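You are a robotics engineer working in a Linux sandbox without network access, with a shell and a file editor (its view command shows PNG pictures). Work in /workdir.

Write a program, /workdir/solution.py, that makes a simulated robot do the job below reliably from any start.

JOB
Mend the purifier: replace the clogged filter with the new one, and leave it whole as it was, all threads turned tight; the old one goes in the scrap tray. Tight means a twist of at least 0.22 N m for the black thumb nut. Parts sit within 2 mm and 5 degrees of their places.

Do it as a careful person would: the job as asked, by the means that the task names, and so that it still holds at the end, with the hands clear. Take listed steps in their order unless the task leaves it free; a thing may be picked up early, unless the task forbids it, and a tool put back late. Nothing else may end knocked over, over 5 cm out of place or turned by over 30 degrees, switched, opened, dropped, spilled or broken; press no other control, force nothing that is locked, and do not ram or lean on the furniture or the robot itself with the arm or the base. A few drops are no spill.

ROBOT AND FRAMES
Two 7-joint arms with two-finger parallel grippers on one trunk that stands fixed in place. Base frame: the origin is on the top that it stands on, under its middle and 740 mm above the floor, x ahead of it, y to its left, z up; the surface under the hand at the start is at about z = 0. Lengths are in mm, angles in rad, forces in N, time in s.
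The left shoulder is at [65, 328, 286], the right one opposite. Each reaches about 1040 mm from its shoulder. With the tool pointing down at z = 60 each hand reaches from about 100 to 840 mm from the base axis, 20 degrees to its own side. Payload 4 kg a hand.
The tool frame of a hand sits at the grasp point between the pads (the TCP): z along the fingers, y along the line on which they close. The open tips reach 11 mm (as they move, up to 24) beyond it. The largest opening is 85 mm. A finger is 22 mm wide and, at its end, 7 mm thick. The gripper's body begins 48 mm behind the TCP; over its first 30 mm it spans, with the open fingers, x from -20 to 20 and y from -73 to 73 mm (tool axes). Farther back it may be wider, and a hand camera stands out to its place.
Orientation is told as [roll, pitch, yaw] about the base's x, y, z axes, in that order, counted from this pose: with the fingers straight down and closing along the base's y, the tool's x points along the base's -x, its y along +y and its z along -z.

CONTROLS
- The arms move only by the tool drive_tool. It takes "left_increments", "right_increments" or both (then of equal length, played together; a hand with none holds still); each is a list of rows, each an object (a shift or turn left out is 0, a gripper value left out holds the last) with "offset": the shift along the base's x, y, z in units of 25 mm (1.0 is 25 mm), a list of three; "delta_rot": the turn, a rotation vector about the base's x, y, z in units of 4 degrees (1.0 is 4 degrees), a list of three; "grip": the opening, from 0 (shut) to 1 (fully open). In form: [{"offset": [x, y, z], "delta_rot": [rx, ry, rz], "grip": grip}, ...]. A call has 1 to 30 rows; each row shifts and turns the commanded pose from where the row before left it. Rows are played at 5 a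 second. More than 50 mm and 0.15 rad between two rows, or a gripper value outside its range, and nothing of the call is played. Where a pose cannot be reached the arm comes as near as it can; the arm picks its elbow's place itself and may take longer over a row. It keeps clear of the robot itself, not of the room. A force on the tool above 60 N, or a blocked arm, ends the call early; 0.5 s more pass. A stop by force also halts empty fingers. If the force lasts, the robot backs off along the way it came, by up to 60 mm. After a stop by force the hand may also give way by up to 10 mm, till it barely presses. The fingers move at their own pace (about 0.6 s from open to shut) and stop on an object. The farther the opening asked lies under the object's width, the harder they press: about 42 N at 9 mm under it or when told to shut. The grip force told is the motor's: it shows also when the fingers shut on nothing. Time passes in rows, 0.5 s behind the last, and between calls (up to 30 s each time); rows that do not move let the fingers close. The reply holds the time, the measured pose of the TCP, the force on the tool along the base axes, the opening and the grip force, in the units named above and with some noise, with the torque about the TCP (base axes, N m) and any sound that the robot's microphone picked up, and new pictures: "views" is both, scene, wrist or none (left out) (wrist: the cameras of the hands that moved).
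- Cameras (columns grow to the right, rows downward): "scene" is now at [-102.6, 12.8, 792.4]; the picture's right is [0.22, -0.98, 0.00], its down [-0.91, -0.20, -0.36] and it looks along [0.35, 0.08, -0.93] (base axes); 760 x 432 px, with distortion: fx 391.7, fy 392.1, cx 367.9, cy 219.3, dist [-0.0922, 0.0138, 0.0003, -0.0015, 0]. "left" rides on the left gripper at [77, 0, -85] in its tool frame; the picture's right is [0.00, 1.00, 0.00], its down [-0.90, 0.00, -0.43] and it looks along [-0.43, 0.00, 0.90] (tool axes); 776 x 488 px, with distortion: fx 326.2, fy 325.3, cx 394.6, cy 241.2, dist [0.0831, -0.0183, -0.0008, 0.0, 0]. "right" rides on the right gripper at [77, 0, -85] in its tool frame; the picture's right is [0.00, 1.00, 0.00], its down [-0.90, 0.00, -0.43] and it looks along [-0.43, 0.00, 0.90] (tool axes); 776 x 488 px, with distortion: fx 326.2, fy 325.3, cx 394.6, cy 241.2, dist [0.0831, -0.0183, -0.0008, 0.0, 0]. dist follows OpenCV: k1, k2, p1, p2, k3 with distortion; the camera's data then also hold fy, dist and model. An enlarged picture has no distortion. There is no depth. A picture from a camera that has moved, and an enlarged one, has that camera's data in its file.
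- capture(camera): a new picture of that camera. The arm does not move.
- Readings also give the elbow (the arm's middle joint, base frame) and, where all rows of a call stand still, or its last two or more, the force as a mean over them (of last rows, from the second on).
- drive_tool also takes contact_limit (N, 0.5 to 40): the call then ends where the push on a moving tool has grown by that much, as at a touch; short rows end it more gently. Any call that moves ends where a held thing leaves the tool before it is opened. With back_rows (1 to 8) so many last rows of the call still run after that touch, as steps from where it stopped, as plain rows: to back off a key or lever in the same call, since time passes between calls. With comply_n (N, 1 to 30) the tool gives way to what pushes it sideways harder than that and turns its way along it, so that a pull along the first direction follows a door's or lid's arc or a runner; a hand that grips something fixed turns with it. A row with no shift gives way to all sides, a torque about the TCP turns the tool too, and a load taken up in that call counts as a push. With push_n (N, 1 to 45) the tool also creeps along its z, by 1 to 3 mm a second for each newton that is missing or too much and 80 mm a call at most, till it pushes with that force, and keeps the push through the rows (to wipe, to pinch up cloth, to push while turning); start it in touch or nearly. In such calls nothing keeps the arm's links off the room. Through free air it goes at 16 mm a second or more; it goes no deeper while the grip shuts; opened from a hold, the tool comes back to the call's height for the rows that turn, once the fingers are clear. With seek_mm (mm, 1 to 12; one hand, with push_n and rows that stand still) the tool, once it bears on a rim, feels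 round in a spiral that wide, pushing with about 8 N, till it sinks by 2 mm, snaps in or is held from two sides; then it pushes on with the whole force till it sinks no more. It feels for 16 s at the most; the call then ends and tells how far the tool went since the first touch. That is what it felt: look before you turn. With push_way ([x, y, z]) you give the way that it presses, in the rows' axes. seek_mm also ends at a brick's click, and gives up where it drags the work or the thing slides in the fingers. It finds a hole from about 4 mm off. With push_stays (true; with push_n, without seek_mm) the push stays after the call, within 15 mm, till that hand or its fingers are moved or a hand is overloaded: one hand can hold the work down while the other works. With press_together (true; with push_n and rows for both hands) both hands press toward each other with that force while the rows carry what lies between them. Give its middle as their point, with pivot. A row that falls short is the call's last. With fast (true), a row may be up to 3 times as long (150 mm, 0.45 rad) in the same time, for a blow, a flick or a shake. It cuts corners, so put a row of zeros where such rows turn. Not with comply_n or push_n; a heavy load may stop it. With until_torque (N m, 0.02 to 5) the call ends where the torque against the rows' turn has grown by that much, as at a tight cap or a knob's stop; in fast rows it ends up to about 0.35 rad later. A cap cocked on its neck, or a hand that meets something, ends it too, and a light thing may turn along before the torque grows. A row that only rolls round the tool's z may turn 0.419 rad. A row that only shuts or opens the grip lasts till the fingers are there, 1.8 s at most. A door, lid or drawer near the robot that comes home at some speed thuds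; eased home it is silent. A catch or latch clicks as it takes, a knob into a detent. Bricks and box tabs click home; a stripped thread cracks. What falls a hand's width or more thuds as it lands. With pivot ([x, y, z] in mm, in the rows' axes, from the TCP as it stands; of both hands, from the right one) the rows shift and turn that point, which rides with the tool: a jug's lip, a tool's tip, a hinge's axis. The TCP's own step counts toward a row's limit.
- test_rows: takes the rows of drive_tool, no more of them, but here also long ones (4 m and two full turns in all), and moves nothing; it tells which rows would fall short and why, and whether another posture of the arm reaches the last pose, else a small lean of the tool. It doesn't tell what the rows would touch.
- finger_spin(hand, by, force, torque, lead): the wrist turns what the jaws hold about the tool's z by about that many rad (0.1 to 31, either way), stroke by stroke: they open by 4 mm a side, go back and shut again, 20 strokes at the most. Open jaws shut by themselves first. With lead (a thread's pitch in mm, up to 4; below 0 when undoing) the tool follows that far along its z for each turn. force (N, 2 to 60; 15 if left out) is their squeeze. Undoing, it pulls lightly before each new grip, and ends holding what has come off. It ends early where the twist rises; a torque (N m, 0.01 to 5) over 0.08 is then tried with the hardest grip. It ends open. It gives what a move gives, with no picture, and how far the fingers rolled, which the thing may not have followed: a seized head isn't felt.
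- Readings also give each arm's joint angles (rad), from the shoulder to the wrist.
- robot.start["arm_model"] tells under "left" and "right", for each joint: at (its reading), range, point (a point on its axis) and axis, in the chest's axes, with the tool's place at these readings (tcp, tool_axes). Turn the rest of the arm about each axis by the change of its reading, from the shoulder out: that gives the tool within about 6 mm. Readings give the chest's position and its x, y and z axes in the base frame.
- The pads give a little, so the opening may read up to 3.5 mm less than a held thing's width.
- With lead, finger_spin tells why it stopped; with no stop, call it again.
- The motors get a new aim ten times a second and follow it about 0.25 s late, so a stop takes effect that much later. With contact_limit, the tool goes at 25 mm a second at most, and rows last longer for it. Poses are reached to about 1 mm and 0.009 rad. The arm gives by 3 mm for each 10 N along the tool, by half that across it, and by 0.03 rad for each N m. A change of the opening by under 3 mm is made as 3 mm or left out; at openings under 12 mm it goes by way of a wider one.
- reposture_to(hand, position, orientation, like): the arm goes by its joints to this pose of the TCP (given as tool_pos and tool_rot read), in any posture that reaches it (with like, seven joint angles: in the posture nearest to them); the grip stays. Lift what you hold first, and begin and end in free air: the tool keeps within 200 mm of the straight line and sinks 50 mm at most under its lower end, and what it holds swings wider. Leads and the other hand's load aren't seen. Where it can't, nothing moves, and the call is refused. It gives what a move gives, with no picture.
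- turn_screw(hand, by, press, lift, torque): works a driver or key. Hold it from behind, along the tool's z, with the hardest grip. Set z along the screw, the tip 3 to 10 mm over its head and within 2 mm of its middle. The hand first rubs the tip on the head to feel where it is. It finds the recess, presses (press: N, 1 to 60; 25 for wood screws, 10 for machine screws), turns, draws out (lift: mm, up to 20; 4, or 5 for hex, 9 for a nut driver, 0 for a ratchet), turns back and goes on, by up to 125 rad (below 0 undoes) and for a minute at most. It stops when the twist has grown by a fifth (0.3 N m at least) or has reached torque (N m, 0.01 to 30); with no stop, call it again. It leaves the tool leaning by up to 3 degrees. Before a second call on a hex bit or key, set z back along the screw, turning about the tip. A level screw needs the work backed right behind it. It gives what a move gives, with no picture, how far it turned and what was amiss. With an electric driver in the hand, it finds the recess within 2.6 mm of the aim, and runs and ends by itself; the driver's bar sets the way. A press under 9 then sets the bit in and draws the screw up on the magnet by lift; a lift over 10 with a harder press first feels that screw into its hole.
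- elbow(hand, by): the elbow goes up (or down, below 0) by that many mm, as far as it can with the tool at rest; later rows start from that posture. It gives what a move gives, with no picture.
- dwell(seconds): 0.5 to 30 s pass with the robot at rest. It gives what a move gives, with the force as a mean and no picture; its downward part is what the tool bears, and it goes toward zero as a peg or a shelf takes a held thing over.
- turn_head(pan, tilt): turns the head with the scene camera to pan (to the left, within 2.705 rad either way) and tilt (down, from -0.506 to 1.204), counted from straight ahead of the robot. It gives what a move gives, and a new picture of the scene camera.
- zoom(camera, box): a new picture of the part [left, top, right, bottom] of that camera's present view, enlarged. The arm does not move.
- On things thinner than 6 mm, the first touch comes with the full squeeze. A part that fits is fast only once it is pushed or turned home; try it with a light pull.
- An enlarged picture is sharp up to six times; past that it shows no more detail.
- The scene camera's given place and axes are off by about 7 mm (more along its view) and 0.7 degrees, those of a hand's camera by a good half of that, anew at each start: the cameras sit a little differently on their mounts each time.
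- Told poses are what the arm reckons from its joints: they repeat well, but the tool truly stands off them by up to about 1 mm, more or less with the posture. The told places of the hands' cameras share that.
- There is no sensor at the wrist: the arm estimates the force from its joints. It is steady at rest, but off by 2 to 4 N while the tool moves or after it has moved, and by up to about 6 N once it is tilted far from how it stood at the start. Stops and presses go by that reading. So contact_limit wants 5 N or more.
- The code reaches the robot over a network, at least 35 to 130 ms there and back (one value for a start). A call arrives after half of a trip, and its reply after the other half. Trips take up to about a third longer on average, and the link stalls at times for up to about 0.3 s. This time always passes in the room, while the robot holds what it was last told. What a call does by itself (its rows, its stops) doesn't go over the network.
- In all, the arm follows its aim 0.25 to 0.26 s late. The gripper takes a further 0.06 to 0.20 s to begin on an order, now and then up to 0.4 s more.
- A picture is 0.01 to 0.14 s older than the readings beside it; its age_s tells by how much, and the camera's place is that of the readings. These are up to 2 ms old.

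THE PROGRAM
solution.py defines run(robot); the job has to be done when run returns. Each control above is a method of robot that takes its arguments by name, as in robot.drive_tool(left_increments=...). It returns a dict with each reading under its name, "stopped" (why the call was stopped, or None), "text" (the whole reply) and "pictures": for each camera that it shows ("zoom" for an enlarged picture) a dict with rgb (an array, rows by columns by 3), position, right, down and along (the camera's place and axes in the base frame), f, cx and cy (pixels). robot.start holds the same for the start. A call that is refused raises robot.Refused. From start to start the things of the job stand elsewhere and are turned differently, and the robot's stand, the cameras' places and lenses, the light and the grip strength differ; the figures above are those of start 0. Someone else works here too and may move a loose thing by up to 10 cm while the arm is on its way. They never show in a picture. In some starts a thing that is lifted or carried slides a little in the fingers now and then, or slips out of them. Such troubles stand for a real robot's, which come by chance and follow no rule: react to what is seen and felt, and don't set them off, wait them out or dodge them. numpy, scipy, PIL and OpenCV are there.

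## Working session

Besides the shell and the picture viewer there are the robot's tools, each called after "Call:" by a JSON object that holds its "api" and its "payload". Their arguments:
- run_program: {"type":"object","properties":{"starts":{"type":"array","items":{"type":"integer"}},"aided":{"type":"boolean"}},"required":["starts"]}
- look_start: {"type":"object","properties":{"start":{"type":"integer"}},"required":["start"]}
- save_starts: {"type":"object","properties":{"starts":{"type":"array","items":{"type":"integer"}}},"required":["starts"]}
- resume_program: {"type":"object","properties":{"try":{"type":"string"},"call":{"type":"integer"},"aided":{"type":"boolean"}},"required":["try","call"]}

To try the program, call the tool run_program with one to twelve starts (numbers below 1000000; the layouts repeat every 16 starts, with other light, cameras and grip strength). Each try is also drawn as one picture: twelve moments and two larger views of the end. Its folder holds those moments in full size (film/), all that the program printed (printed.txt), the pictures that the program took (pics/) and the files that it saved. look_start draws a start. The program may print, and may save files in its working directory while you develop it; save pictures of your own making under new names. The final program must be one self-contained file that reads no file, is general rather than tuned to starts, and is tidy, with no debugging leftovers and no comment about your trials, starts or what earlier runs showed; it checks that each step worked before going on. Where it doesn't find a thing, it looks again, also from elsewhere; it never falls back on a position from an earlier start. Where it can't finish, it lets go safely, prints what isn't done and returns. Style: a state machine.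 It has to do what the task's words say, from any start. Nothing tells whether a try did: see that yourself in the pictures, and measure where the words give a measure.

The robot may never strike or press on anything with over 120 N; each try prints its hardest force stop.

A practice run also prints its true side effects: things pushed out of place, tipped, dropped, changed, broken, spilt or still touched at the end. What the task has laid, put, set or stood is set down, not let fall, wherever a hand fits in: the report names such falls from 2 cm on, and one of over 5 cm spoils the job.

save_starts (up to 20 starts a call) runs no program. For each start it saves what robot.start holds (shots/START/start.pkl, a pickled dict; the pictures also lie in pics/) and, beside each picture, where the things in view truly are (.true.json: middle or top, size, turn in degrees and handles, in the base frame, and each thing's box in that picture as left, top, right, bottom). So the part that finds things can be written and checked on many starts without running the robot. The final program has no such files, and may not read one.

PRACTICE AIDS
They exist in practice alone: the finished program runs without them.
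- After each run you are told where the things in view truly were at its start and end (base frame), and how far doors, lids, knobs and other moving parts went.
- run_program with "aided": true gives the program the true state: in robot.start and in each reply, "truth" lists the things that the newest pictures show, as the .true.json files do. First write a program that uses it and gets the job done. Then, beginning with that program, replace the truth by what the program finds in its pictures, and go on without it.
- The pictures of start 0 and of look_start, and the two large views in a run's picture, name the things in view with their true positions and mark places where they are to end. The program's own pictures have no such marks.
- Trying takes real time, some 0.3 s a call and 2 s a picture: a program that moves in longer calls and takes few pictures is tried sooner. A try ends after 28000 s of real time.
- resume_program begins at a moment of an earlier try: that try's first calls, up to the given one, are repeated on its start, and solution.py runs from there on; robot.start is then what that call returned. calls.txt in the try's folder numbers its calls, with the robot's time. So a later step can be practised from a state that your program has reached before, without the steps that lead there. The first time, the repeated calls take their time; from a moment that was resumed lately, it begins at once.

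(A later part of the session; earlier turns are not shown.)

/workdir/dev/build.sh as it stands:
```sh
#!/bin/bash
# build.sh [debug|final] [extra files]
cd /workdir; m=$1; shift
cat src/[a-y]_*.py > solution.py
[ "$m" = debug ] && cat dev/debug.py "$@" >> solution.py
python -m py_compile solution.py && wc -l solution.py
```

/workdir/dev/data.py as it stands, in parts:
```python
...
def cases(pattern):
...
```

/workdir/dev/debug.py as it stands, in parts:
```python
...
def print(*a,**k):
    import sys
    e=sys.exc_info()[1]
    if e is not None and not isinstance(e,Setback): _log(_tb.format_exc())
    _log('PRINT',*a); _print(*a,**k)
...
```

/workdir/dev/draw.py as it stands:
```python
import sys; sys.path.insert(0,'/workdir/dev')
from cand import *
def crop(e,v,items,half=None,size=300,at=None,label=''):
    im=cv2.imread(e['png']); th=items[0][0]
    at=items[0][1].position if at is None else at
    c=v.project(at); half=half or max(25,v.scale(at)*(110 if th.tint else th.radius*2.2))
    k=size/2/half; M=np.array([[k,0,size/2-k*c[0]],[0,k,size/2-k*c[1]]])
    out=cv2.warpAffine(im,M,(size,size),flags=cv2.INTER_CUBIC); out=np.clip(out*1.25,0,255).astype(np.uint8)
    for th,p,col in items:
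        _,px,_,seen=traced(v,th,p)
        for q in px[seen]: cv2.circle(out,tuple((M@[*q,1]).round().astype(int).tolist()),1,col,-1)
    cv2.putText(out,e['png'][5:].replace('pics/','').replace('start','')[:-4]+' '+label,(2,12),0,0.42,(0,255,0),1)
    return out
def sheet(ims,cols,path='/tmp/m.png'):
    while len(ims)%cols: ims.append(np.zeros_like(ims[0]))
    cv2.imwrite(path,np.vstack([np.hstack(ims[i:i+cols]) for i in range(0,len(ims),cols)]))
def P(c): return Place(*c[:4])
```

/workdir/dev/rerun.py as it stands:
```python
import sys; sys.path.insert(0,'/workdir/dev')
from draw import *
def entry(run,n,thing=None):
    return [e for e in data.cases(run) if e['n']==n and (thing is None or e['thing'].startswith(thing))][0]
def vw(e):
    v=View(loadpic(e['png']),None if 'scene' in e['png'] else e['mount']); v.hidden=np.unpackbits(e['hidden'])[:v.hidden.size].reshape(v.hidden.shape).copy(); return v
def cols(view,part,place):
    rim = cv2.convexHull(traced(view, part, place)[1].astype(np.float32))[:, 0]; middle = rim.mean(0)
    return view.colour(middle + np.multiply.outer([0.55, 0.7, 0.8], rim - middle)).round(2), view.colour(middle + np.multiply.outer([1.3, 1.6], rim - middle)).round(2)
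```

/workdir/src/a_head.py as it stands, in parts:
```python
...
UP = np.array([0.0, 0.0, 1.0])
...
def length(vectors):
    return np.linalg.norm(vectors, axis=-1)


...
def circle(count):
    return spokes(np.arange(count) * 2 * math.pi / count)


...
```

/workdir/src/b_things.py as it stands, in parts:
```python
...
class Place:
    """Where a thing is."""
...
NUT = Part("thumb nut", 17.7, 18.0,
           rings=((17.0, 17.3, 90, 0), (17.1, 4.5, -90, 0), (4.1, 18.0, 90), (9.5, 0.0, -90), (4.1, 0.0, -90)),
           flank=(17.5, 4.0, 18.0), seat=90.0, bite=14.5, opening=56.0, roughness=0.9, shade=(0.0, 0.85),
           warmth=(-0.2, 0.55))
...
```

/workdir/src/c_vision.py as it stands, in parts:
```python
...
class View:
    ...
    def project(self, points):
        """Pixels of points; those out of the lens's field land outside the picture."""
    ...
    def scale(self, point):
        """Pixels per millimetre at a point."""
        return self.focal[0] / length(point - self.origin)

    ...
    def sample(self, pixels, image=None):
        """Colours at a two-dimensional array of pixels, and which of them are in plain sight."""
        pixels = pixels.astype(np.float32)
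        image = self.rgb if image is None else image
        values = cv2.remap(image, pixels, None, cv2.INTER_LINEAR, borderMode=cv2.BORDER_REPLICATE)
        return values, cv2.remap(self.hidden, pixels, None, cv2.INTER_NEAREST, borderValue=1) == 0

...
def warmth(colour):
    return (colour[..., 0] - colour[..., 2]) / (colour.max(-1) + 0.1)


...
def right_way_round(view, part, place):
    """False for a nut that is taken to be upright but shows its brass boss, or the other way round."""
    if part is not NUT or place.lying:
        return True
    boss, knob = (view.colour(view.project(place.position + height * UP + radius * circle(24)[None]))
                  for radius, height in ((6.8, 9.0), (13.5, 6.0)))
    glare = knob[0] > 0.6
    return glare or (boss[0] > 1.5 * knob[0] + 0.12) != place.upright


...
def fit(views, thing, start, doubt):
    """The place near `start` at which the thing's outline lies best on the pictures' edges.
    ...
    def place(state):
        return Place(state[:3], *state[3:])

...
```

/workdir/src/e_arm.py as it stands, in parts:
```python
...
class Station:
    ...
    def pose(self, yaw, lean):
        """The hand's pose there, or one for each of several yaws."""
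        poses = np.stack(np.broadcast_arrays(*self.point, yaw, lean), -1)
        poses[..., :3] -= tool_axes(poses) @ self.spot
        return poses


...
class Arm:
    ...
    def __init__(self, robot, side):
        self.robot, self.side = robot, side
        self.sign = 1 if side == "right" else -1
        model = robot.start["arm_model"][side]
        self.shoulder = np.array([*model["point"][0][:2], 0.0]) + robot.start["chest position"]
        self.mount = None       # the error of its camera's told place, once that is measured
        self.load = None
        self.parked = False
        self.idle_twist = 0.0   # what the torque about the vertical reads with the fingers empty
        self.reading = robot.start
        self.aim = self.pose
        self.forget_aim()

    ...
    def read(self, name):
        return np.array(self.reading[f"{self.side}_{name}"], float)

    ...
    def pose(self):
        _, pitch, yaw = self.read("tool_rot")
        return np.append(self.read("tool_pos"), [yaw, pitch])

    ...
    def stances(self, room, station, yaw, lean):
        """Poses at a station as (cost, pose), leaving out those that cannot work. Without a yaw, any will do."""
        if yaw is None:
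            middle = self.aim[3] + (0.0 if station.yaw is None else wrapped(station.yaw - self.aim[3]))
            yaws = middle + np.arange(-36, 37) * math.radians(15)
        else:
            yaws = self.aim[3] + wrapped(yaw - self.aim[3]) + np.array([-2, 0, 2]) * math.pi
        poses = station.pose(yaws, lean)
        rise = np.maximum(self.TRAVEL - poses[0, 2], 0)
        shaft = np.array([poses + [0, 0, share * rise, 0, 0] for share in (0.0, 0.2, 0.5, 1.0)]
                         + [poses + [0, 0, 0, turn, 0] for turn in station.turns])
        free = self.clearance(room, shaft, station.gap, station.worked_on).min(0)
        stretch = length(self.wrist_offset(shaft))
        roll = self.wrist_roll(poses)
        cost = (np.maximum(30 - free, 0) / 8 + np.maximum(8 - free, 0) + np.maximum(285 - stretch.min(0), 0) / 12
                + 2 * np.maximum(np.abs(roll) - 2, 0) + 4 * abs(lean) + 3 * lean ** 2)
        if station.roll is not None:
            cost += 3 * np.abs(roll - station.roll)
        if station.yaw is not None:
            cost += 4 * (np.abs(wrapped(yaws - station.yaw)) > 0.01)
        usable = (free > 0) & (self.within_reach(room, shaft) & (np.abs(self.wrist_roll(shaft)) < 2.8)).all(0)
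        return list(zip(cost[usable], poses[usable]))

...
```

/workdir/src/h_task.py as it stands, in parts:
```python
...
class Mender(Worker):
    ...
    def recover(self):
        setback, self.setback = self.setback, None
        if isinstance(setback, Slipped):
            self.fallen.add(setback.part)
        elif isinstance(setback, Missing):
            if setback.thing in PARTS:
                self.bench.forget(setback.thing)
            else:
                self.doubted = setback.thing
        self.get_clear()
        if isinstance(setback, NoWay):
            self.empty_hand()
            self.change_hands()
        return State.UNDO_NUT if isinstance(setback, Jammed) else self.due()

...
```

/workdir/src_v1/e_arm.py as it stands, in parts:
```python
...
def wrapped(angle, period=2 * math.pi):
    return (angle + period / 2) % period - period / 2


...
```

View /tmp/m.png

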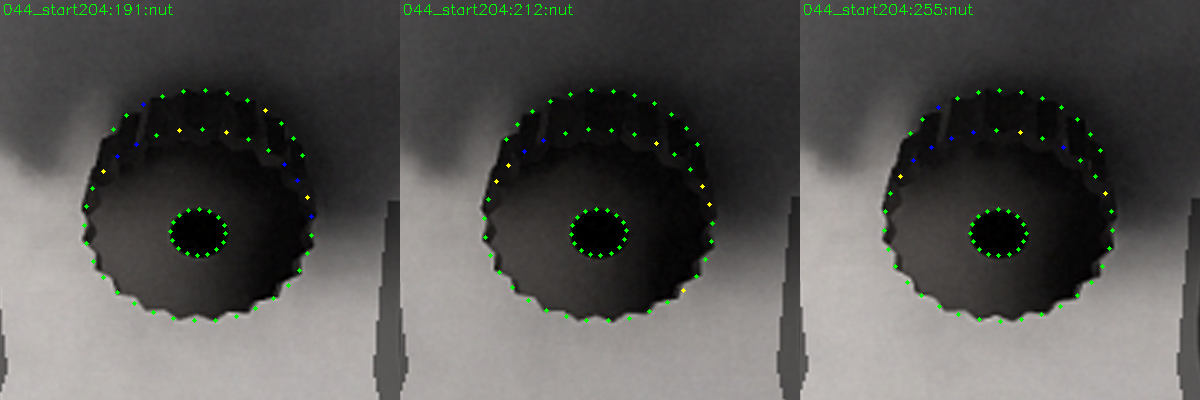

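```bash
cd /workdir && cat > /tmp/br.py <<'E'
import sys; sys.path.insert(0,'/workdir/dev'); sys.path.insert(0,'/tmp')
from rerun import *
from multiprocessing import Pool
seen=set(); C=[]
for pat in ('runs/03[5-9]*','runs/04*'):
    for e in data.cases(pat):
        t=e['all'].get('black thumb nut')
        if t and t['tilt'] in(0,180) and 'scene' not in e['png'] and e['mount'] is not None and e['png'] not in seen and t['foot_top_z'][0]<100 and (e['thing']=='thumb nut' or t['tilt']==180):
            seen.add(e['png']); C.append(e)
def w(e):
    t=e['all']['black thumb nut']; v=vw(e); p=Place(np.array(t['centre']),0,math.radians(t['tilt']))
    if v.scale(p.position)<0.8: return None
    p=fit([v],NUT,p,[8,8,.4,1e-3,1e-3])
    if p.support<0.45: return None
    (boss,vb),(knob,vk)=(v.sample(v.project(p.position+h*UP+r*circle(24)[None])) for r,h in((6.8,9.),(13.5,6.)))
    if (vb&vk).mean()<0.7: return None
    boss,knob=boss[0],knob[0]
    return (t['tilt'],np.median(boss[:,0])-1.5*np.median(knob[:,0]),np.median(boss[:,0]-1.5*knob[:,0]),np.percentile(boss[:,0]-1.5*knob[:,0],25),np.median(warmth(boss)-warmth(knob)),np.median(boss[:,0]),np.median(knob[:,0]),e['png'][5:],e['n'])
if __name__=='__main__':
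    with Pool(2) as p: R=[r for r in p.map(w,C) if r]
    pickle.dump(R,open('/tmp/br.pkl','wb'))
    U=sorted([r for r in R if r[0]==0],key=lambda r:-r[2]); D=sorted([r for r in R if r[0]==180],key=lambda r:r[2])
    print(len(U),len(D))
    for r in U[:6]+sorted(U,key=lambda r:-r[1])[:3]+sorted(U,key=lambda r:-r[4])[:3]+D[:14]: print(r[0],np.round(r[1:7],2),*r[7:])
    print('upright with glare',sum(r[6]>0.6 for r in U))
E
python /tmp/br.py
```

```text
243 69
0 [ 0.13  0.09 -0.14  0.01  0.3   0.11] 044_start204/pics/258_right.png 233
0 [ 0.12  0.09 -0.18  0.01  0.29  0.11] 044_start204/pics/236_right.png 212
0 [ 0.14  0.09 -0.17  0.01  0.33  0.13] 044_start204/pics/214_right.png 191
0 [ 0.1   0.08 -0.2   0.    0.31  0.14] 044_start204/pics/281_right.png 255
0 [ 0.12  0.05 -0.22  0.    0.35  0.15] 038_start12/pics/659_right.png 621
0 [ 0.08  0.01 -0.14  0.01  0.25  0.11] 043_start186/pics/259_left.png 232
0 [ 0.14  0.09 -0.17  0.01  0.33  0.13] 044_start204/pics/214_right.png 191
0 [ 0.13  0.09 -0.14  0.01  0.3   0.11] 044_start204/pics/258_right.png 233
0 [ 0.12  0.09 -0.18  0.01  0.29  0.11] 044_start204/pics/236_right.png 212
0 [-0.25 -0.23 -0.29  0.03  0.29  0.36] 035_start10/pics/091_left.png 76
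0 [-0.05 -0.05 -0.07  0.02  0.09  0.09] 043_start189/pics/313_left.png 285
0 [-0.17 -0.17 -0.22  0.02  0.36  0.35] 044_start203/pics/091_right.png 75
180 [-0.   -0.   -0.07 -0.18  1.    0.67] 043_start191/pics/418_right.png 387
180 [ 0.21  0.22 -0.47  0.38  1.03  0.55] 038_start12/pics/546_right.png 511
180 [ 0.23  0.25 -0.46  0.37  1.03  0.54] 038_start12/pics/595_right.png 558
180 [ 0.28  0.29 -0.49  0.37  1.06  0.52] 038_start12/pics/571_right.png 535
180 [0.35 0.32 0.25 0.55 0.55 0.13] 039_start13/pics/243_left.png 219
180 [0.36 0.36 0.34 0.58 0.79 0.29] 038_start12/pics/519_right.png 484
180 [0.33 0.36 0.34 0.55 0.68 0.24] 043_start191/pics/529_left.png 495
180 [0.37 0.36 0.35 0.59 0.78 0.28] 038_start12/pics/111_right.png 94
180 [0.36 0.37 0.35 0.59 0.77 0.27] 039_start13/pics/238_left.png 214
180 [0.38 0.37 0.36 0.59 0.82 0.29] 038_start12/pics/487_right.png 453
180 [0.38 0.38 0.37 0.56 0.78 0.27] 043_start191/pics/539_left.png 505
180 [0.36 0.38 0.36 0.6  0.76 0.27] 038_start12/pics/535_right.png 500
180 [0.38 0.38 0.36 0.58 0.81 0.29] 038_start12/pics/481_right.png 448
180 [0.39 0.39 0.37 0.59 0.75 0.24] 038_start12/pics/490_right.png 456
upright with glare 28
```

```bash
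cd /workdir && python - <<'E'
import sys; sys.path.insert(0,'/workdir/dev'); from ed import Ed
with Ed('src/c_vision.py') as e:
    e.rep('''    glare = knob[0] > 0.6
    return glare or (boss[0] > 1.5 * knob[0] + 0.12) != place.upright
''','''    glare = boss.min() > 0.7
    return glare or (warmth(boss) - warmth(knob) > 0.18) != place.upright
''')
s=open('/tmp/br.py').read()
s=s.replace("    boss,knob=boss[0],knob[0]\n","    b,k=np.median(boss[0],0),np.median(knob[0],0); return (t['tilt'],warmth(b)-warmth(k),b.min(),k.min(),right_way_round(v,NUT,p),right_way_round(v,NUT,replace(p,tilt=p.tilt+math.pi)),e['png'][5:])\n")
s=s[:s.index("    pickle.dump")]+'''    for tilt in (0,180):
        Q=[r for r in R if r[0]==tilt]; print(tilt,len(Q),'rejected',sum(not r[4] for r in Q),'wrong accepted',sum(bool(r[5]) for r in Q))
        for r in sorted(Q,key=lambda r:r[1]*(1 if tilt else -1))[:7]: print(np.round(r[1:4],2),r[4:])
'''
open('/tmp/br2.py','w').write(s)
E
dev/build.sh final; python /tmp/br2.py
```

```text
1826 solution.py
0 243 rejected 0 wrong accepted 14
[0.07 0.34 0.15] (np.True_, np.False_, '038_start12/pics/659_right.png')
[0.07 0.26 0.1 ] (np.True_, np.False_, '044_start204/pics/236_right.png')
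[0.06 0.22 0.22] (np.True_, np.False_, '044_start203/pics/209_right.png')
[0.05 0.12 0.16] (np.True_, np.False_, '041_start45/pics/194_left.png')
[0.05 0.12 0.12] (np.True_, np.False_, '042_start170/pics/203_left.png')
[0.04 0.22 0.22] (np.True_, np.False_, '041_start46/pics/181_left.png')
[0.04 0.2  0.21] (np.True_, np.False_, '044_start198/pics/197_right.png')
180 69 rejected 0 wrong accepted 9
[-0.23  2.04  0.59] (np.True_, np.True_, '039_start13/pics/260_left.png')
[-0.19  1.    0.52] (np.True_, np.True_, '043_start191/pics/418_right.png')
[-0.17  2.25  0.62] (np.True_, np.True_, '039_start13/pics/100_left.png')
[0.08 1.85 0.58] (np.True_, np.True_, '039_start13/pics/148_left.png')
[0.16 1.48 0.5 ] (np.True_, np.True_, '039_start13/pics/226_left.png')
[0.19 1.4  0.48] (np.True_, np.True_, '039_start13/pics/233_left.png')
[0.22 1.4  0.47] (np.True_, np.True_, '039_start13/pics/103_left.png')
```

```bash
cd /workdir && python - <<'E'
import sys; sys.path.insert(0,'/workdir/dev'); from ed import Ed
with Ed('src/e_arm.py') as e:
    e.rep('''        self.parked = False
        self.idle_twist''','''        self.parked = False
        self.shunned = []       # poses at which a step has failed, so that it is tried again from another side
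        self.idle_twist''')
    e.rep('''        usable = (free > 0) &''','''        for pose in self.shunned:
            cost += 3 * ((length((poses - pose)[:, :2]) < 30) & (np.abs(wrapped(yaws - pose[3])) < 0.6))
        usable = (free > 0) &''')
with Ed('src/h_task.py') as e:
    e.rep('''        if isinstance(setback, Slipped):
            self.fallen.add(setback.part)
        elif isinstance(setback, Missing):
''','''        if isinstance(setback, Slipped):
            self.fallen.add(setback.part)
        else:
            self.arm.shunned.append(self.arm.pose)
        if isinstance(setback, Missing):
''')
E
dev/build.sh debug
```

```text
1910 solution.py
```

Call:
{"api": "run_program", "payload": {"starts": [204,208,209,211,212,213,215,216,218,223], "aided": true}}

```text
start 204: the program ran to its end; ended at 707 s after 232 calls; force stops 0; side effects: none; picture: runs/045_start204/film.png
truly, at the start (base frame, mm): blue purifier housing middle [170.0, 53.0, 51.0], turned -44.0 degrees; new filter middle [170.0, 216.0, 20.0], turned 176.0 degrees; steel filter guard middle [170.0, 53.0, 62.0], turned -44.0 degrees; black thumb nut middle [170.0, 53.0, 99.0], turned -44.0 degrees; scrap top [126.0, -173.0, 4.0], turned -112.0 degrees; leaflet middle [372.0, -61.0, 133.0], turned -90.0 degrees; small white push button middle [303.0, 480.0, 18.0], turned -90.0 degrees; yellow push button middle [228.0, 445.0, 18.0], turned -90.0 degrees; blue push button middle [228.0, 515.0, 18.0], turned -90.0 degrees; leaflet middle [467.0, 720.0, 133.0], turned -90.0 degrees; scrap tray middle [126.0, -173.0, 18.0], turned -112.0 degrees
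truly, at the end (base frame, mm): blue purifier housing middle [169.0, 55.0, 51.0], turned -43.0 degrees; steel filter guard middle [170.0, 54.0, 62.0], turned -43.0 degrees; black thumb nut middle [169.0, 55.0, 99.0], turned 116.0 degrees; clogged filter middle [125.0, -172.0, 24.0], turned 16.0 degrees; scrap top [126.0, -173.0, 4.0], turned -112.0 degrees; leaflet middle [372.0, -61.0, 133.0], turned -90.0 degrees; scrap tray middle [126.0, -173.0, 18.0], turned -112.0 degrees
The thumb nut took a twist of about 0.47 N m.
The purifier is mended.

start 208: the program ran to its end; ended at 730 s after 245 calls; force stops 0; side effects: none; picture: runs/045_start208/film.png
truly, at the start (base frame, mm): blue purifier housing middle [230.0, 61.0, 51.0], turned -73.0 degrees; new filter middle [209.0, 206.0, 20.0], turned 58.0 degrees; steel filter guard middle [230.0, 61.0, 62.0], turned -73.0 degrees; black thumb nut middle [230.0, 61.0, 99.0], turned -73.0 degrees; clogged filter middle [230.0, 61.0, 54.0], turned -73.0 degrees; scrap top [225.0, -160.0, 4.0], turned -54.0 degrees; leaflet middle [462.0, -80.0, 133.0], turned -82.0 degrees; scrap tray middle [225.0, -160.0, 18.0], turned -54.0 degrees; small white push button middle [303.0, 480.0, 18.0], turned -90.0 degrees; yellow push button middle [228.0, 445.0, 18.0], turned -90.0 degrees; blue push button middle [228.0, 515.0, 18.0], turned -90.0 degrees
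truly, at the end (base frame, mm): blue purifier housing middle [231.0, 61.0, 51.0], turned -73.0 degrees; new filter middle [230.0, 61.0, 54.0], turned 57.0 degrees; steel filter guard middle [231.0, 61.0, 62.0], turned -73.0 degrees; black thumb nut middle [231.0, 61.0, 99.0], turned -100.0 degrees; clogged filter middle [224.0, -162.0, 24.0], turned -102.0 degrees; scrap top [226.0, -160.0, 4.0], turned -54.0 degrees; leaflet middle [462.0, -80.0, 133.0], turned -82.0 degrees; scrap tray middle [226.0, -160.0, 18.0], turned -54.0 degrees
The thumb nut took a twist of about 0.45 N m.
The purifier is mended.

start 209: the program ran to its end; ended at 707 s after 241 calls; force stops 0; side effects: none; picture: runs/045_start209/film.png
truly, at the start (base frame, mm): blue purifier housing middle [182.0, 70.0, 51.0], turned -107.0 degrees; new filter middle [86.0, 211.0, 20.0], turned -39.0 degrees; steel filter guard middle [182.0, 70.0, 62.0], turned -107.0 degrees; black thumb nut middle [182.0, 70.0, 99.0], turned -107.0 degrees; clogged filter middle [182.0, 70.0, 54.0], turned -107.0 degrees; scrap top [151.0, -155.0, 4.0], turned -107.0 degrees; leaflet middle [453.0, 84.0, 133.0], turned -74.0 degrees; leaflet middle [467.0, 770.0, 133.0], turned -90.0 degrees; small white push button middle [303.0, 530.0, 18.0], turned -90.0 degrees; yellow push button middle [228.0, 495.0, 18.0], turned -90.0 degrees; blue push button middle [228.0, 565.0, 18.0], turned -90.0 degrees; scrap tray middle [151.0, -155.0, 18.0], turned -107.0 degrees
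truly, at the end (base frame, mm): blue purifier housing middle [182.0, 70.0, 51.0], turned -108.0 degrees; new filter middle [182.0, 70.0, 54.0], turned -40.0 degrees; steel filter guard middle [182.0, 70.0, 62.0], turned -109.0 degrees; black thumb nut middle [182.0, 70.0, 99.0], turned -165.0 degrees; clogged filter middle [150.0, -155.0, 24.0], turned -122.0 degrees; scrap top [151.0, -155.0, 4.0], turned -107.0 degrees; leaflet middle [453.0, 84.0, 133.0], turned -74.0 degrees; scrap tray middle [151.0, -155.0, 18.0], turned -107.0 degrees
The thumb nut took a twist of about 0.49 N m.
The purifier is mended.

start 211: the program ran to its end; ended at 720 s after 249 calls; force stops 0; side effects: none; picture: runs/045_start211/film.png
truly, at the start (base frame, mm): blue purifier housing middle [160.0, 16.0, 51.0], turned -97.0 degrees; new filter middle [59.0, 190.0, 20.0], turned 125.0 degrees; steel filter guard middle [160.0, 16.0, 62.0], turned -97.0 degrees; black thumb nut middle [160.0, 16.0, 99.0], turned -97.0 degrees; scrap top [203.0, -193.0, 4.0], turned -84.0 degrees; leaflet middle [413.0, 155.0, 133.0], turned -103.0 degrees; scrap tray middle [203.0, -193.0, 18.0], turned -84.0 degrees; small white push button middle [303.0, 480.0, 18.0], turned -90.0 degrees; yellow push button middle [228.0, 445.0, 18.0], turned -90.0 degrees
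truly, at the end (base frame, mm): blue purifier housing middle [163.0, 16.0, 51.0], turned -99.0 degrees; steel filter guard middle [162.0, 16.0, 62.0], turned -99.0 degrees; black thumb nut middle [163.0, 16.0, 99.0], turned -129.0 degrees; clogged filter middle [203.0, -193.0, 24.0], turned -158.0 degrees; scrap top [203.0, -193.0, 4.0], turned -84.0 degrees; scrap tray middle [203.0, -193.0, 18.0], turned -84.0 degrees; leaflet middle [413.0, 155.0, 133.0], turned -103.0 degrees
The thumb nut took a twist of about 0.53 N m.
The purifier is mended.

start 212: the program ran to its end; ended at 929 s after 401 calls; force stops 0; side effects: none; picture: runs/045_start212/film.png
truly, at the start (base frame, mm): blue purifier housing middle [226.0, 103.0, 51.0], turned -87.0 degrees; new filter middle [87.0, 199.0, 20.0], turned -90.0 degrees; steel filter guard middle [226.0, 103.0, 62.0], turned -87.0 degrees; black thumb nut middle [226.0, 103.0, 99.0], turned -87.0 degrees; clogged filter middle [226.0, 103.0, 54.0], turned -87.0 degrees; scrap top [181.0, -81.0, 4.0], turned -88.0 degrees; leaflet middle [460.0, 107.0, 133.0], turned -87.0 degrees; small white push button middle [303.0, 480.0, 18.0], turned -90.0 degrees; scrap tray middle [181.0, -81.0, 18.0], turned -88.0 degrees; leaflet middle [467.0, 720.0, 133.0], turned -90.0 degrees; yellow push button middle [228.0, 445.0, 18.0], turned -90.0 degrees; blue push button middle [228.0, 515.0, 18.0], turned -90.0 degrees
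truly, at the end (base frame, mm): blue purifier housing middle [225.0, 103.0, 51.0], turned -86.0 degrees; new filter middle [225.0, 103.0, 54.0], turned -90.0 degrees; steel filter guard middle [225.0, 103.0, 62.0], turned -153.0 degrees; black thumb nut middle [225.0, 103.0, 99.0], turned 158.0 degrees; clogged filter middle [181.0, -81.0, 24.0], turned -57.0 degrees; scrap top [181.0, -81.0, 4.0], turned -88.0 degrees; leaflet middle [460.0, 107.0, 133.0], turned -87.0 degrees; scrap tray middle [181.0, -81.0, 18.0], turned -88.0 degrees; yellow push button middle [228.0, 445.0, 18.0], turned -90.0 degrees
Setback while trying to put the guard back: the filter guard has slipped out of the fingers
Setback while trying to put the guard back: the filter guard has slipped out of the fingers
The thumb nut took a twist of about 0.49 N m.
The purifier is mended.

start 213: the program ran to its end; ended at 746 s after 263 calls; force stops 0; side effects: none; picture: runs/045_start213/film.png
truly, at the start (base frame, mm): blue purifier housing middle [252.0, 55.0, 51.0], turned -82.0 degrees; new filter middle [193.0, 205.0, 20.0], turned 17.0 degrees; steel filter guard middle [252.0, 55.0, 62.0], turned -82.0 degrees; black thumb nut middle [252.0, 55.0, 99.0], turned -82.0 degrees; clogged filter middle [252.0, 55.0, 54.0], turned -82.0 degrees; scrap top [68.0, -171.0, 4.0], turned -81.0 degrees; leaflet middle [440.0, 53.0, 133.0], turned -90.0 degrees; small white push button middle [303.0, 480.0, 18.0], turned -90.0 degrees; yellow push button middle [228.0, 445.0, 18.0], turned -90.0 degrees
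truly, at the end (base frame, mm): blue purifier housing middle [252.0, 55.0, 51.0], turned -82.0 degrees; new filter middle [252.0, 55.0, 54.0], turned 16.0 degrees; steel filter guard middle [252.0, 55.0, 62.0], turned -82.0 degrees; black thumb nut middle [252.0, 55.0, 99.0], turned 173.0 degrees; clogged filter middle [69.0, -171.0, 24.0], turned -98.0 degrees; scrap top [68.0, -171.0, 4.0], turned -81.0 degrees; leaflet middle [440.0, 53.0, 133.0], turned -90.0 degrees; scrap tray middle [68.0, -171.0, 18.0], turned -81.0 degrees
Setback while trying to put the new filter on: the new filter is not in sight
The thumb nut took a twist of about 0.56 N m.
The purifier is mended.

start 215: the program ran to its end; ended at 745 s after 267 calls; force stops 0; side effects: none; picture: runs/045_start215/film.png
truly, at the start (base frame, mm): blue purifier housing middle [203.0, 77.0, 51.0], turned -117.0 degrees; new filter middle [69.0, 236.0, 20.0], turned 166.0 degrees; steel filter guard middle [203.0, 77.0, 62.0], turned -117.0 degrees; black thumb nut middle [203.0, 77.0, 99.0], turned -117.0 degrees; clogged filter middle [203.0, 77.0, 54.0], turned -117.0 degrees; scrap top [129.0, -114.0, 4.0], turned -95.0 degrees; leaflet middle [408.0, -4.0, 133.0], turned -90.0 degrees; leaflet middle [466.0, 720.0, 133.0], turned -90.0 degrees; small white push button middle [303.0, 480.0, 18.0], turned -90.0 degrees; blue push button middle [228.0, 515.0, 18.0], turned -90.0 degrees; yellow push button middle [228.0, 445.0, 18.0], turned -90.0 degrees; scrap tray middle [129.0, -114.0, 18.0], turned -95.0 degrees; wooden controller case middle [178.0, 720.0, 29.0], turned -90.0 degrees
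truly, at the end (base frame, mm): blue purifier housing middle [202.0, 78.0, 51.0], turned -117.0 degrees; new filter middle [203.0, 77.0, 54.0], turned 163.0 degrees; steel filter guard middle [203.0, 77.0, 62.0], turned -117.0 degrees; black thumb nut middle [202.0, 78.0, 99.0], turned -164.0 degrees; clogged filter middle [129.0, -115.0, 24.0], turned -132.0 degrees; scrap top [129.0, -114.0, 4.0], turned -95.0 degrees; leaflet middle [408.0, -4.0, 133.0], turned -90.0 degrees; scrap tray middle [129.0, -114.0, 18.0], turned -95.0 degrees; yellow push button middle [228.0, 445.0, 18.0], turned -90.0 degrees
Setback while trying to put the new filter on: the new filter has moved
The thumb nut took a twist of about 0.53 N m.
The purifier is mended.

start 216: the program ran to its end; ended at 720 s after 244 calls; force stops 0; side effects: none; picture: runs/045_start216/film.png
truly, at the start (base frame, mm): blue purifier housing middle [149.0, 144.0, 51.0], turned -88.0 degrees; new filter middle [271.0, 244.0, 20.0], turned 75.0 degrees; steel filter guard middle [149.0, 144.0, 62.0], turned -88.0 degrees; black thumb nut middle [149.0, 144.0, 99.0], turned -88.0 degrees; clogged filter middle [149.0, 144.0, 54.0], turned -88.0 degrees; scrap top [134.0, -131.0, 4.0], turned -86.0 degrees; leaflet middle [396.0, -51.0, 133.0], turned -82.0 degrees; small white push button middle [303.0, 480.0, 18.0], turned -90.0 degrees; leaflet middle [467.0, 720.0, 133.0], turned -90.0 degrees; blue push button middle [228.0, 515.0, 18.0], turned -90.0 degrees; yellow push button middle [228.0, 445.0, 18.0], turned -90.0 degrees; scrap tray middle [134.0, -131.0, 18.0], turned -86.0 degrees; wooden controller case middle [178.0, 720.0, 29.0], turned -90.0 degrees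; yellow push button middle [68.0, 515.0, 18.0], turned -90.0 degrees
truly, at the end (base frame, mm): blue purifier housing middle [152.0, 144.0, 51.0], turned -89.0 degrees; new filter middle [152.0, 145.0, 54.0], turned 79.0 degrees; steel filter guard middle [152.0, 145.0, 62.0], turned -89.0 degrees; black thumb nut middle [152.0, 144.0, 99.0], turned 24.0 degrees; clogged filter middle [134.0, -131.0, 24.0], turned -32.0 degrees; scrap top [134.0, -131.0, 4.0], turned -86.0 degrees; leaflet middle [396.0, -51.0, 133.0], turned -82.0 degrees; scrap tray middle [134.0, -131.0, 18.0], turned -86.0 degrees; yellow push button middle [228.0, 445.0, 18.0], turned -90.0 degrees; small white push button middle [303.0, 480.0, 18.0], turned -90.0 degrees
The thumb nut took a twist of about 0.46 N m.
The purifier is mended.

start 218: the program ran to its end; ended at 672 s after 224 calls; force stops 0; side effects: none; picture: runs/045_start218/film.png
truly, at the start (base frame, mm): blue purifier housing middle [178.0, -104.0, 51.0], turned 69.0 degrees; new filter middle [183.0, -265.0, 20.0], turned 94.0 degrees; steel filter guard middle [178.0, -104.0, 62.0], turned 69.0 degrees; black thumb nut middle [178.0, -104.0, 99.0], turned 69.0 degrees; scrap top [11.0, -148.0, 4.0], turned 83.0 degrees
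truly, at the end (base frame, mm): blue purifier housing middle [178.0, -104.0, 51.0], turned 69.0 degrees; steel filter guard middle [178.0, -105.0, 62.0], turned 70.0 degrees; black thumb nut middle [178.0, -104.0, 99.0], turned 53.0 degrees; clogged filter middle [11.0, -149.0, 24.0], turned 69.0 degrees; scrap top [11.0, -148.0, 4.0], turned 83.0 degrees; scrap tray middle [11.0, -148.0, 18.0], turned 83.0 degrees; leaflet middle [-190.0, -142.0, 133.0], turned 96.0 degrees
The thumb nut took a twist of about 0.55 N m.
The purifier is mended.

start 223: the program ran to its end; ended at 1016 s after 240 calls; force stops 0; side effects: none; picture: runs/045_start223/film.png
truly, at the start (base frame, mm): blue purifier housing middle [72.0, 187.0, 51.0], turned -111.0 degrees; new filter middle [228.0, 146.0, 20.0], turned -20.0 degrees; steel filter guard middle [72.0, 187.0, 62.0], turned -111.0 degrees; black thumb nut middle [72.0, 187.0, 99.0], turned -111.0 degrees; scrap top [137.0, -24.0, 4.0], turned 82.0 degrees; leaflet middle [467.0, 720.0, 133.0], turned -90.0 degrees; leaflet middle [461.0, 107.0, 133.0], turned -110.0 degrees; small white push button middle [303.0, 480.0, 18.0], turned -90.0 degrees; blue push button middle [228.0, 515.0, 18.0], turned -90.0 degrees; scrap tray middle [137.0, -24.0, 18.0], turned 82.0 degrees; wooden controller case middle [178.0, 720.0, 29.0], turned -90.0 degrees; yellow push button middle [228.0, 445.0, 18.0], turned -90.0 degrees
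truly, at the end (base frame, mm): blue purifier housing middle [73.0, 189.0, 51.0], turned -112.0 degrees; steel filter guard middle [73.0, 189.0, 62.0], turned -112.0 degrees; black thumb nut middle [73.0, 189.0, 99.0], turned -68.0 degrees; clogged filter middle [137.0, -24.0, 24.0], turned -112.0 degrees; scrap top [137.0, -24.0, 4.0], turned 82.0 degrees; scrap tray middle [137.0, -24.0, 18.0], turned 82.0 degrees; blue push button middle [148.0, 445.0, 18.0], turned -90.0 degrees; yellow push button middle [228.0, 445.0, 18.0], turned -90.0 degrees; yellow push button middle [68.0, 515.0, 18.0], turned -90.0 degrees; red push button middle [148.0, 515.0, 18.0], turned -90.0 degrees; leaflet middle [461.0, 107.0, 133.0], turned -110.0 degrees; blue push button middle [228.0, 515.0, 18.0], turned -90.0 degrees; small white push button middle [303.0, 480.0, 18.0], turned -90.0 degrees
The thumb nut took a twist of about 0.51 N m.
The purifier is mended.
```

```bash
cd /workdir && awk 'length>115' src/*.py | head; ls runs | tail -15; grep -n -B8 -A12 "not in sight" runs/045_start213/log.txt | cut -c1-220 | head -80
```

```text
044_start201
044_start203
044_start204
044_start205
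044_start206
045_start204
045_start208
045_start209
045_start211
045_start212
045_start213
045_start215
045_start216
045_start218
045_start223
160-120 t374 drive_ r 8r [193.1 203.1 164.1] [0 -0 -2.3] F [-0.7 -0.9 -1.3] Mz 0.01 gap 78.0 q7 -0.4 E [97 -63 609]   
161-121 capt H[253 55]z0y-83 F[193 205]z0y17 G[359 -295]z0y-127 N[227 -91]z0y-159 O[69 -171]z4y-98 T[68 -171]z0y-81
162-   FIND new filter r16 [193.4 204 20] yaw -0 tilt 0 sup 0.81 n1 err [0.4 -1 0] 0.3s
163-   RES observe 1.06
164-122 t376 drive_ r 6r [193.1 204 70.5] [0 -0 -2.3] F [0 0.7 -1.2] Mz 0.02 gap 78.0 q7 -0.3 E [102 -25 573]   
165-123 capt H[253 55]z0y-83 F[109 221]z0y16 G[359 -295]z0y-127 N[227 -91]z0y-159 O[69 -171]z4y-98 T[68 -171]z0y-81
166-   FIND new filter r16 none err None 0.0s
167-   FIND new filter r130 none err None 0.7s
168:PRINT Setback while trying to put the new filter on: the new filter is not in sight
169-===== recover []
170-124 t378 drive_ r 1r [193 204.1 71] [0 -0 -2.3] F [0 0.6 -0.9] Mz 0.05 gap 85.2 q7 -0.3 E [101 -26 574]   
171-125   test ok
172-126 t380 drive_ r 6r [193.9 204.2 165.4] [0 -0 -2.3] F [0.3 -0.6 -2.7] Mz -0.01 gap 84.8 q7 -0.4 E [96 -62 609]   
173-===== search []
174-127 capt H[253 55]z0y-83 F[109 221]z0y16 G[359 -295]z0y-127 N[227 -91]z0y-159 O[69 -171]z4y-98 T[68 -171]z0y-81
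175-   FIND new filter r120 [109.3 220.6 20] yaw -0 tilt 0 sup 0.87 n2 err [0.3 -0.4 -0] 2.7s
176-128   test ok
177-129 t385 drive_ r 7r [167 209 170.5] [0 -0.06 -3.1] F [-0.1 -0.1 -1.7] Mz -0.03 gap 85.2 q7 -1.1 E [64 -53 603]   
178-130 t387 drive_ r 7r [109.3 220.9 181.2] [0 -0.18 2.68] F [0 0.6 -1.2] Mz -0.05 gap 85.2 q7 -1.5 E [43 -66 613]   
179-131 t388 elbow r by=400 [109.9 221.1 180.9] [0 -0.18 2.68] F [1.2 0.5 -1.3] Mz -0.13 gap 85.2 q7 -1.6 E [67 -73 619]   
180-132 capt H[253 55]z0y-83 F[109 221]z0y16 G[359 -295]z0y-127 N[227 -91]z0y-159 O[69 -171]z4y-98 T[68 -171]z0y-81
```

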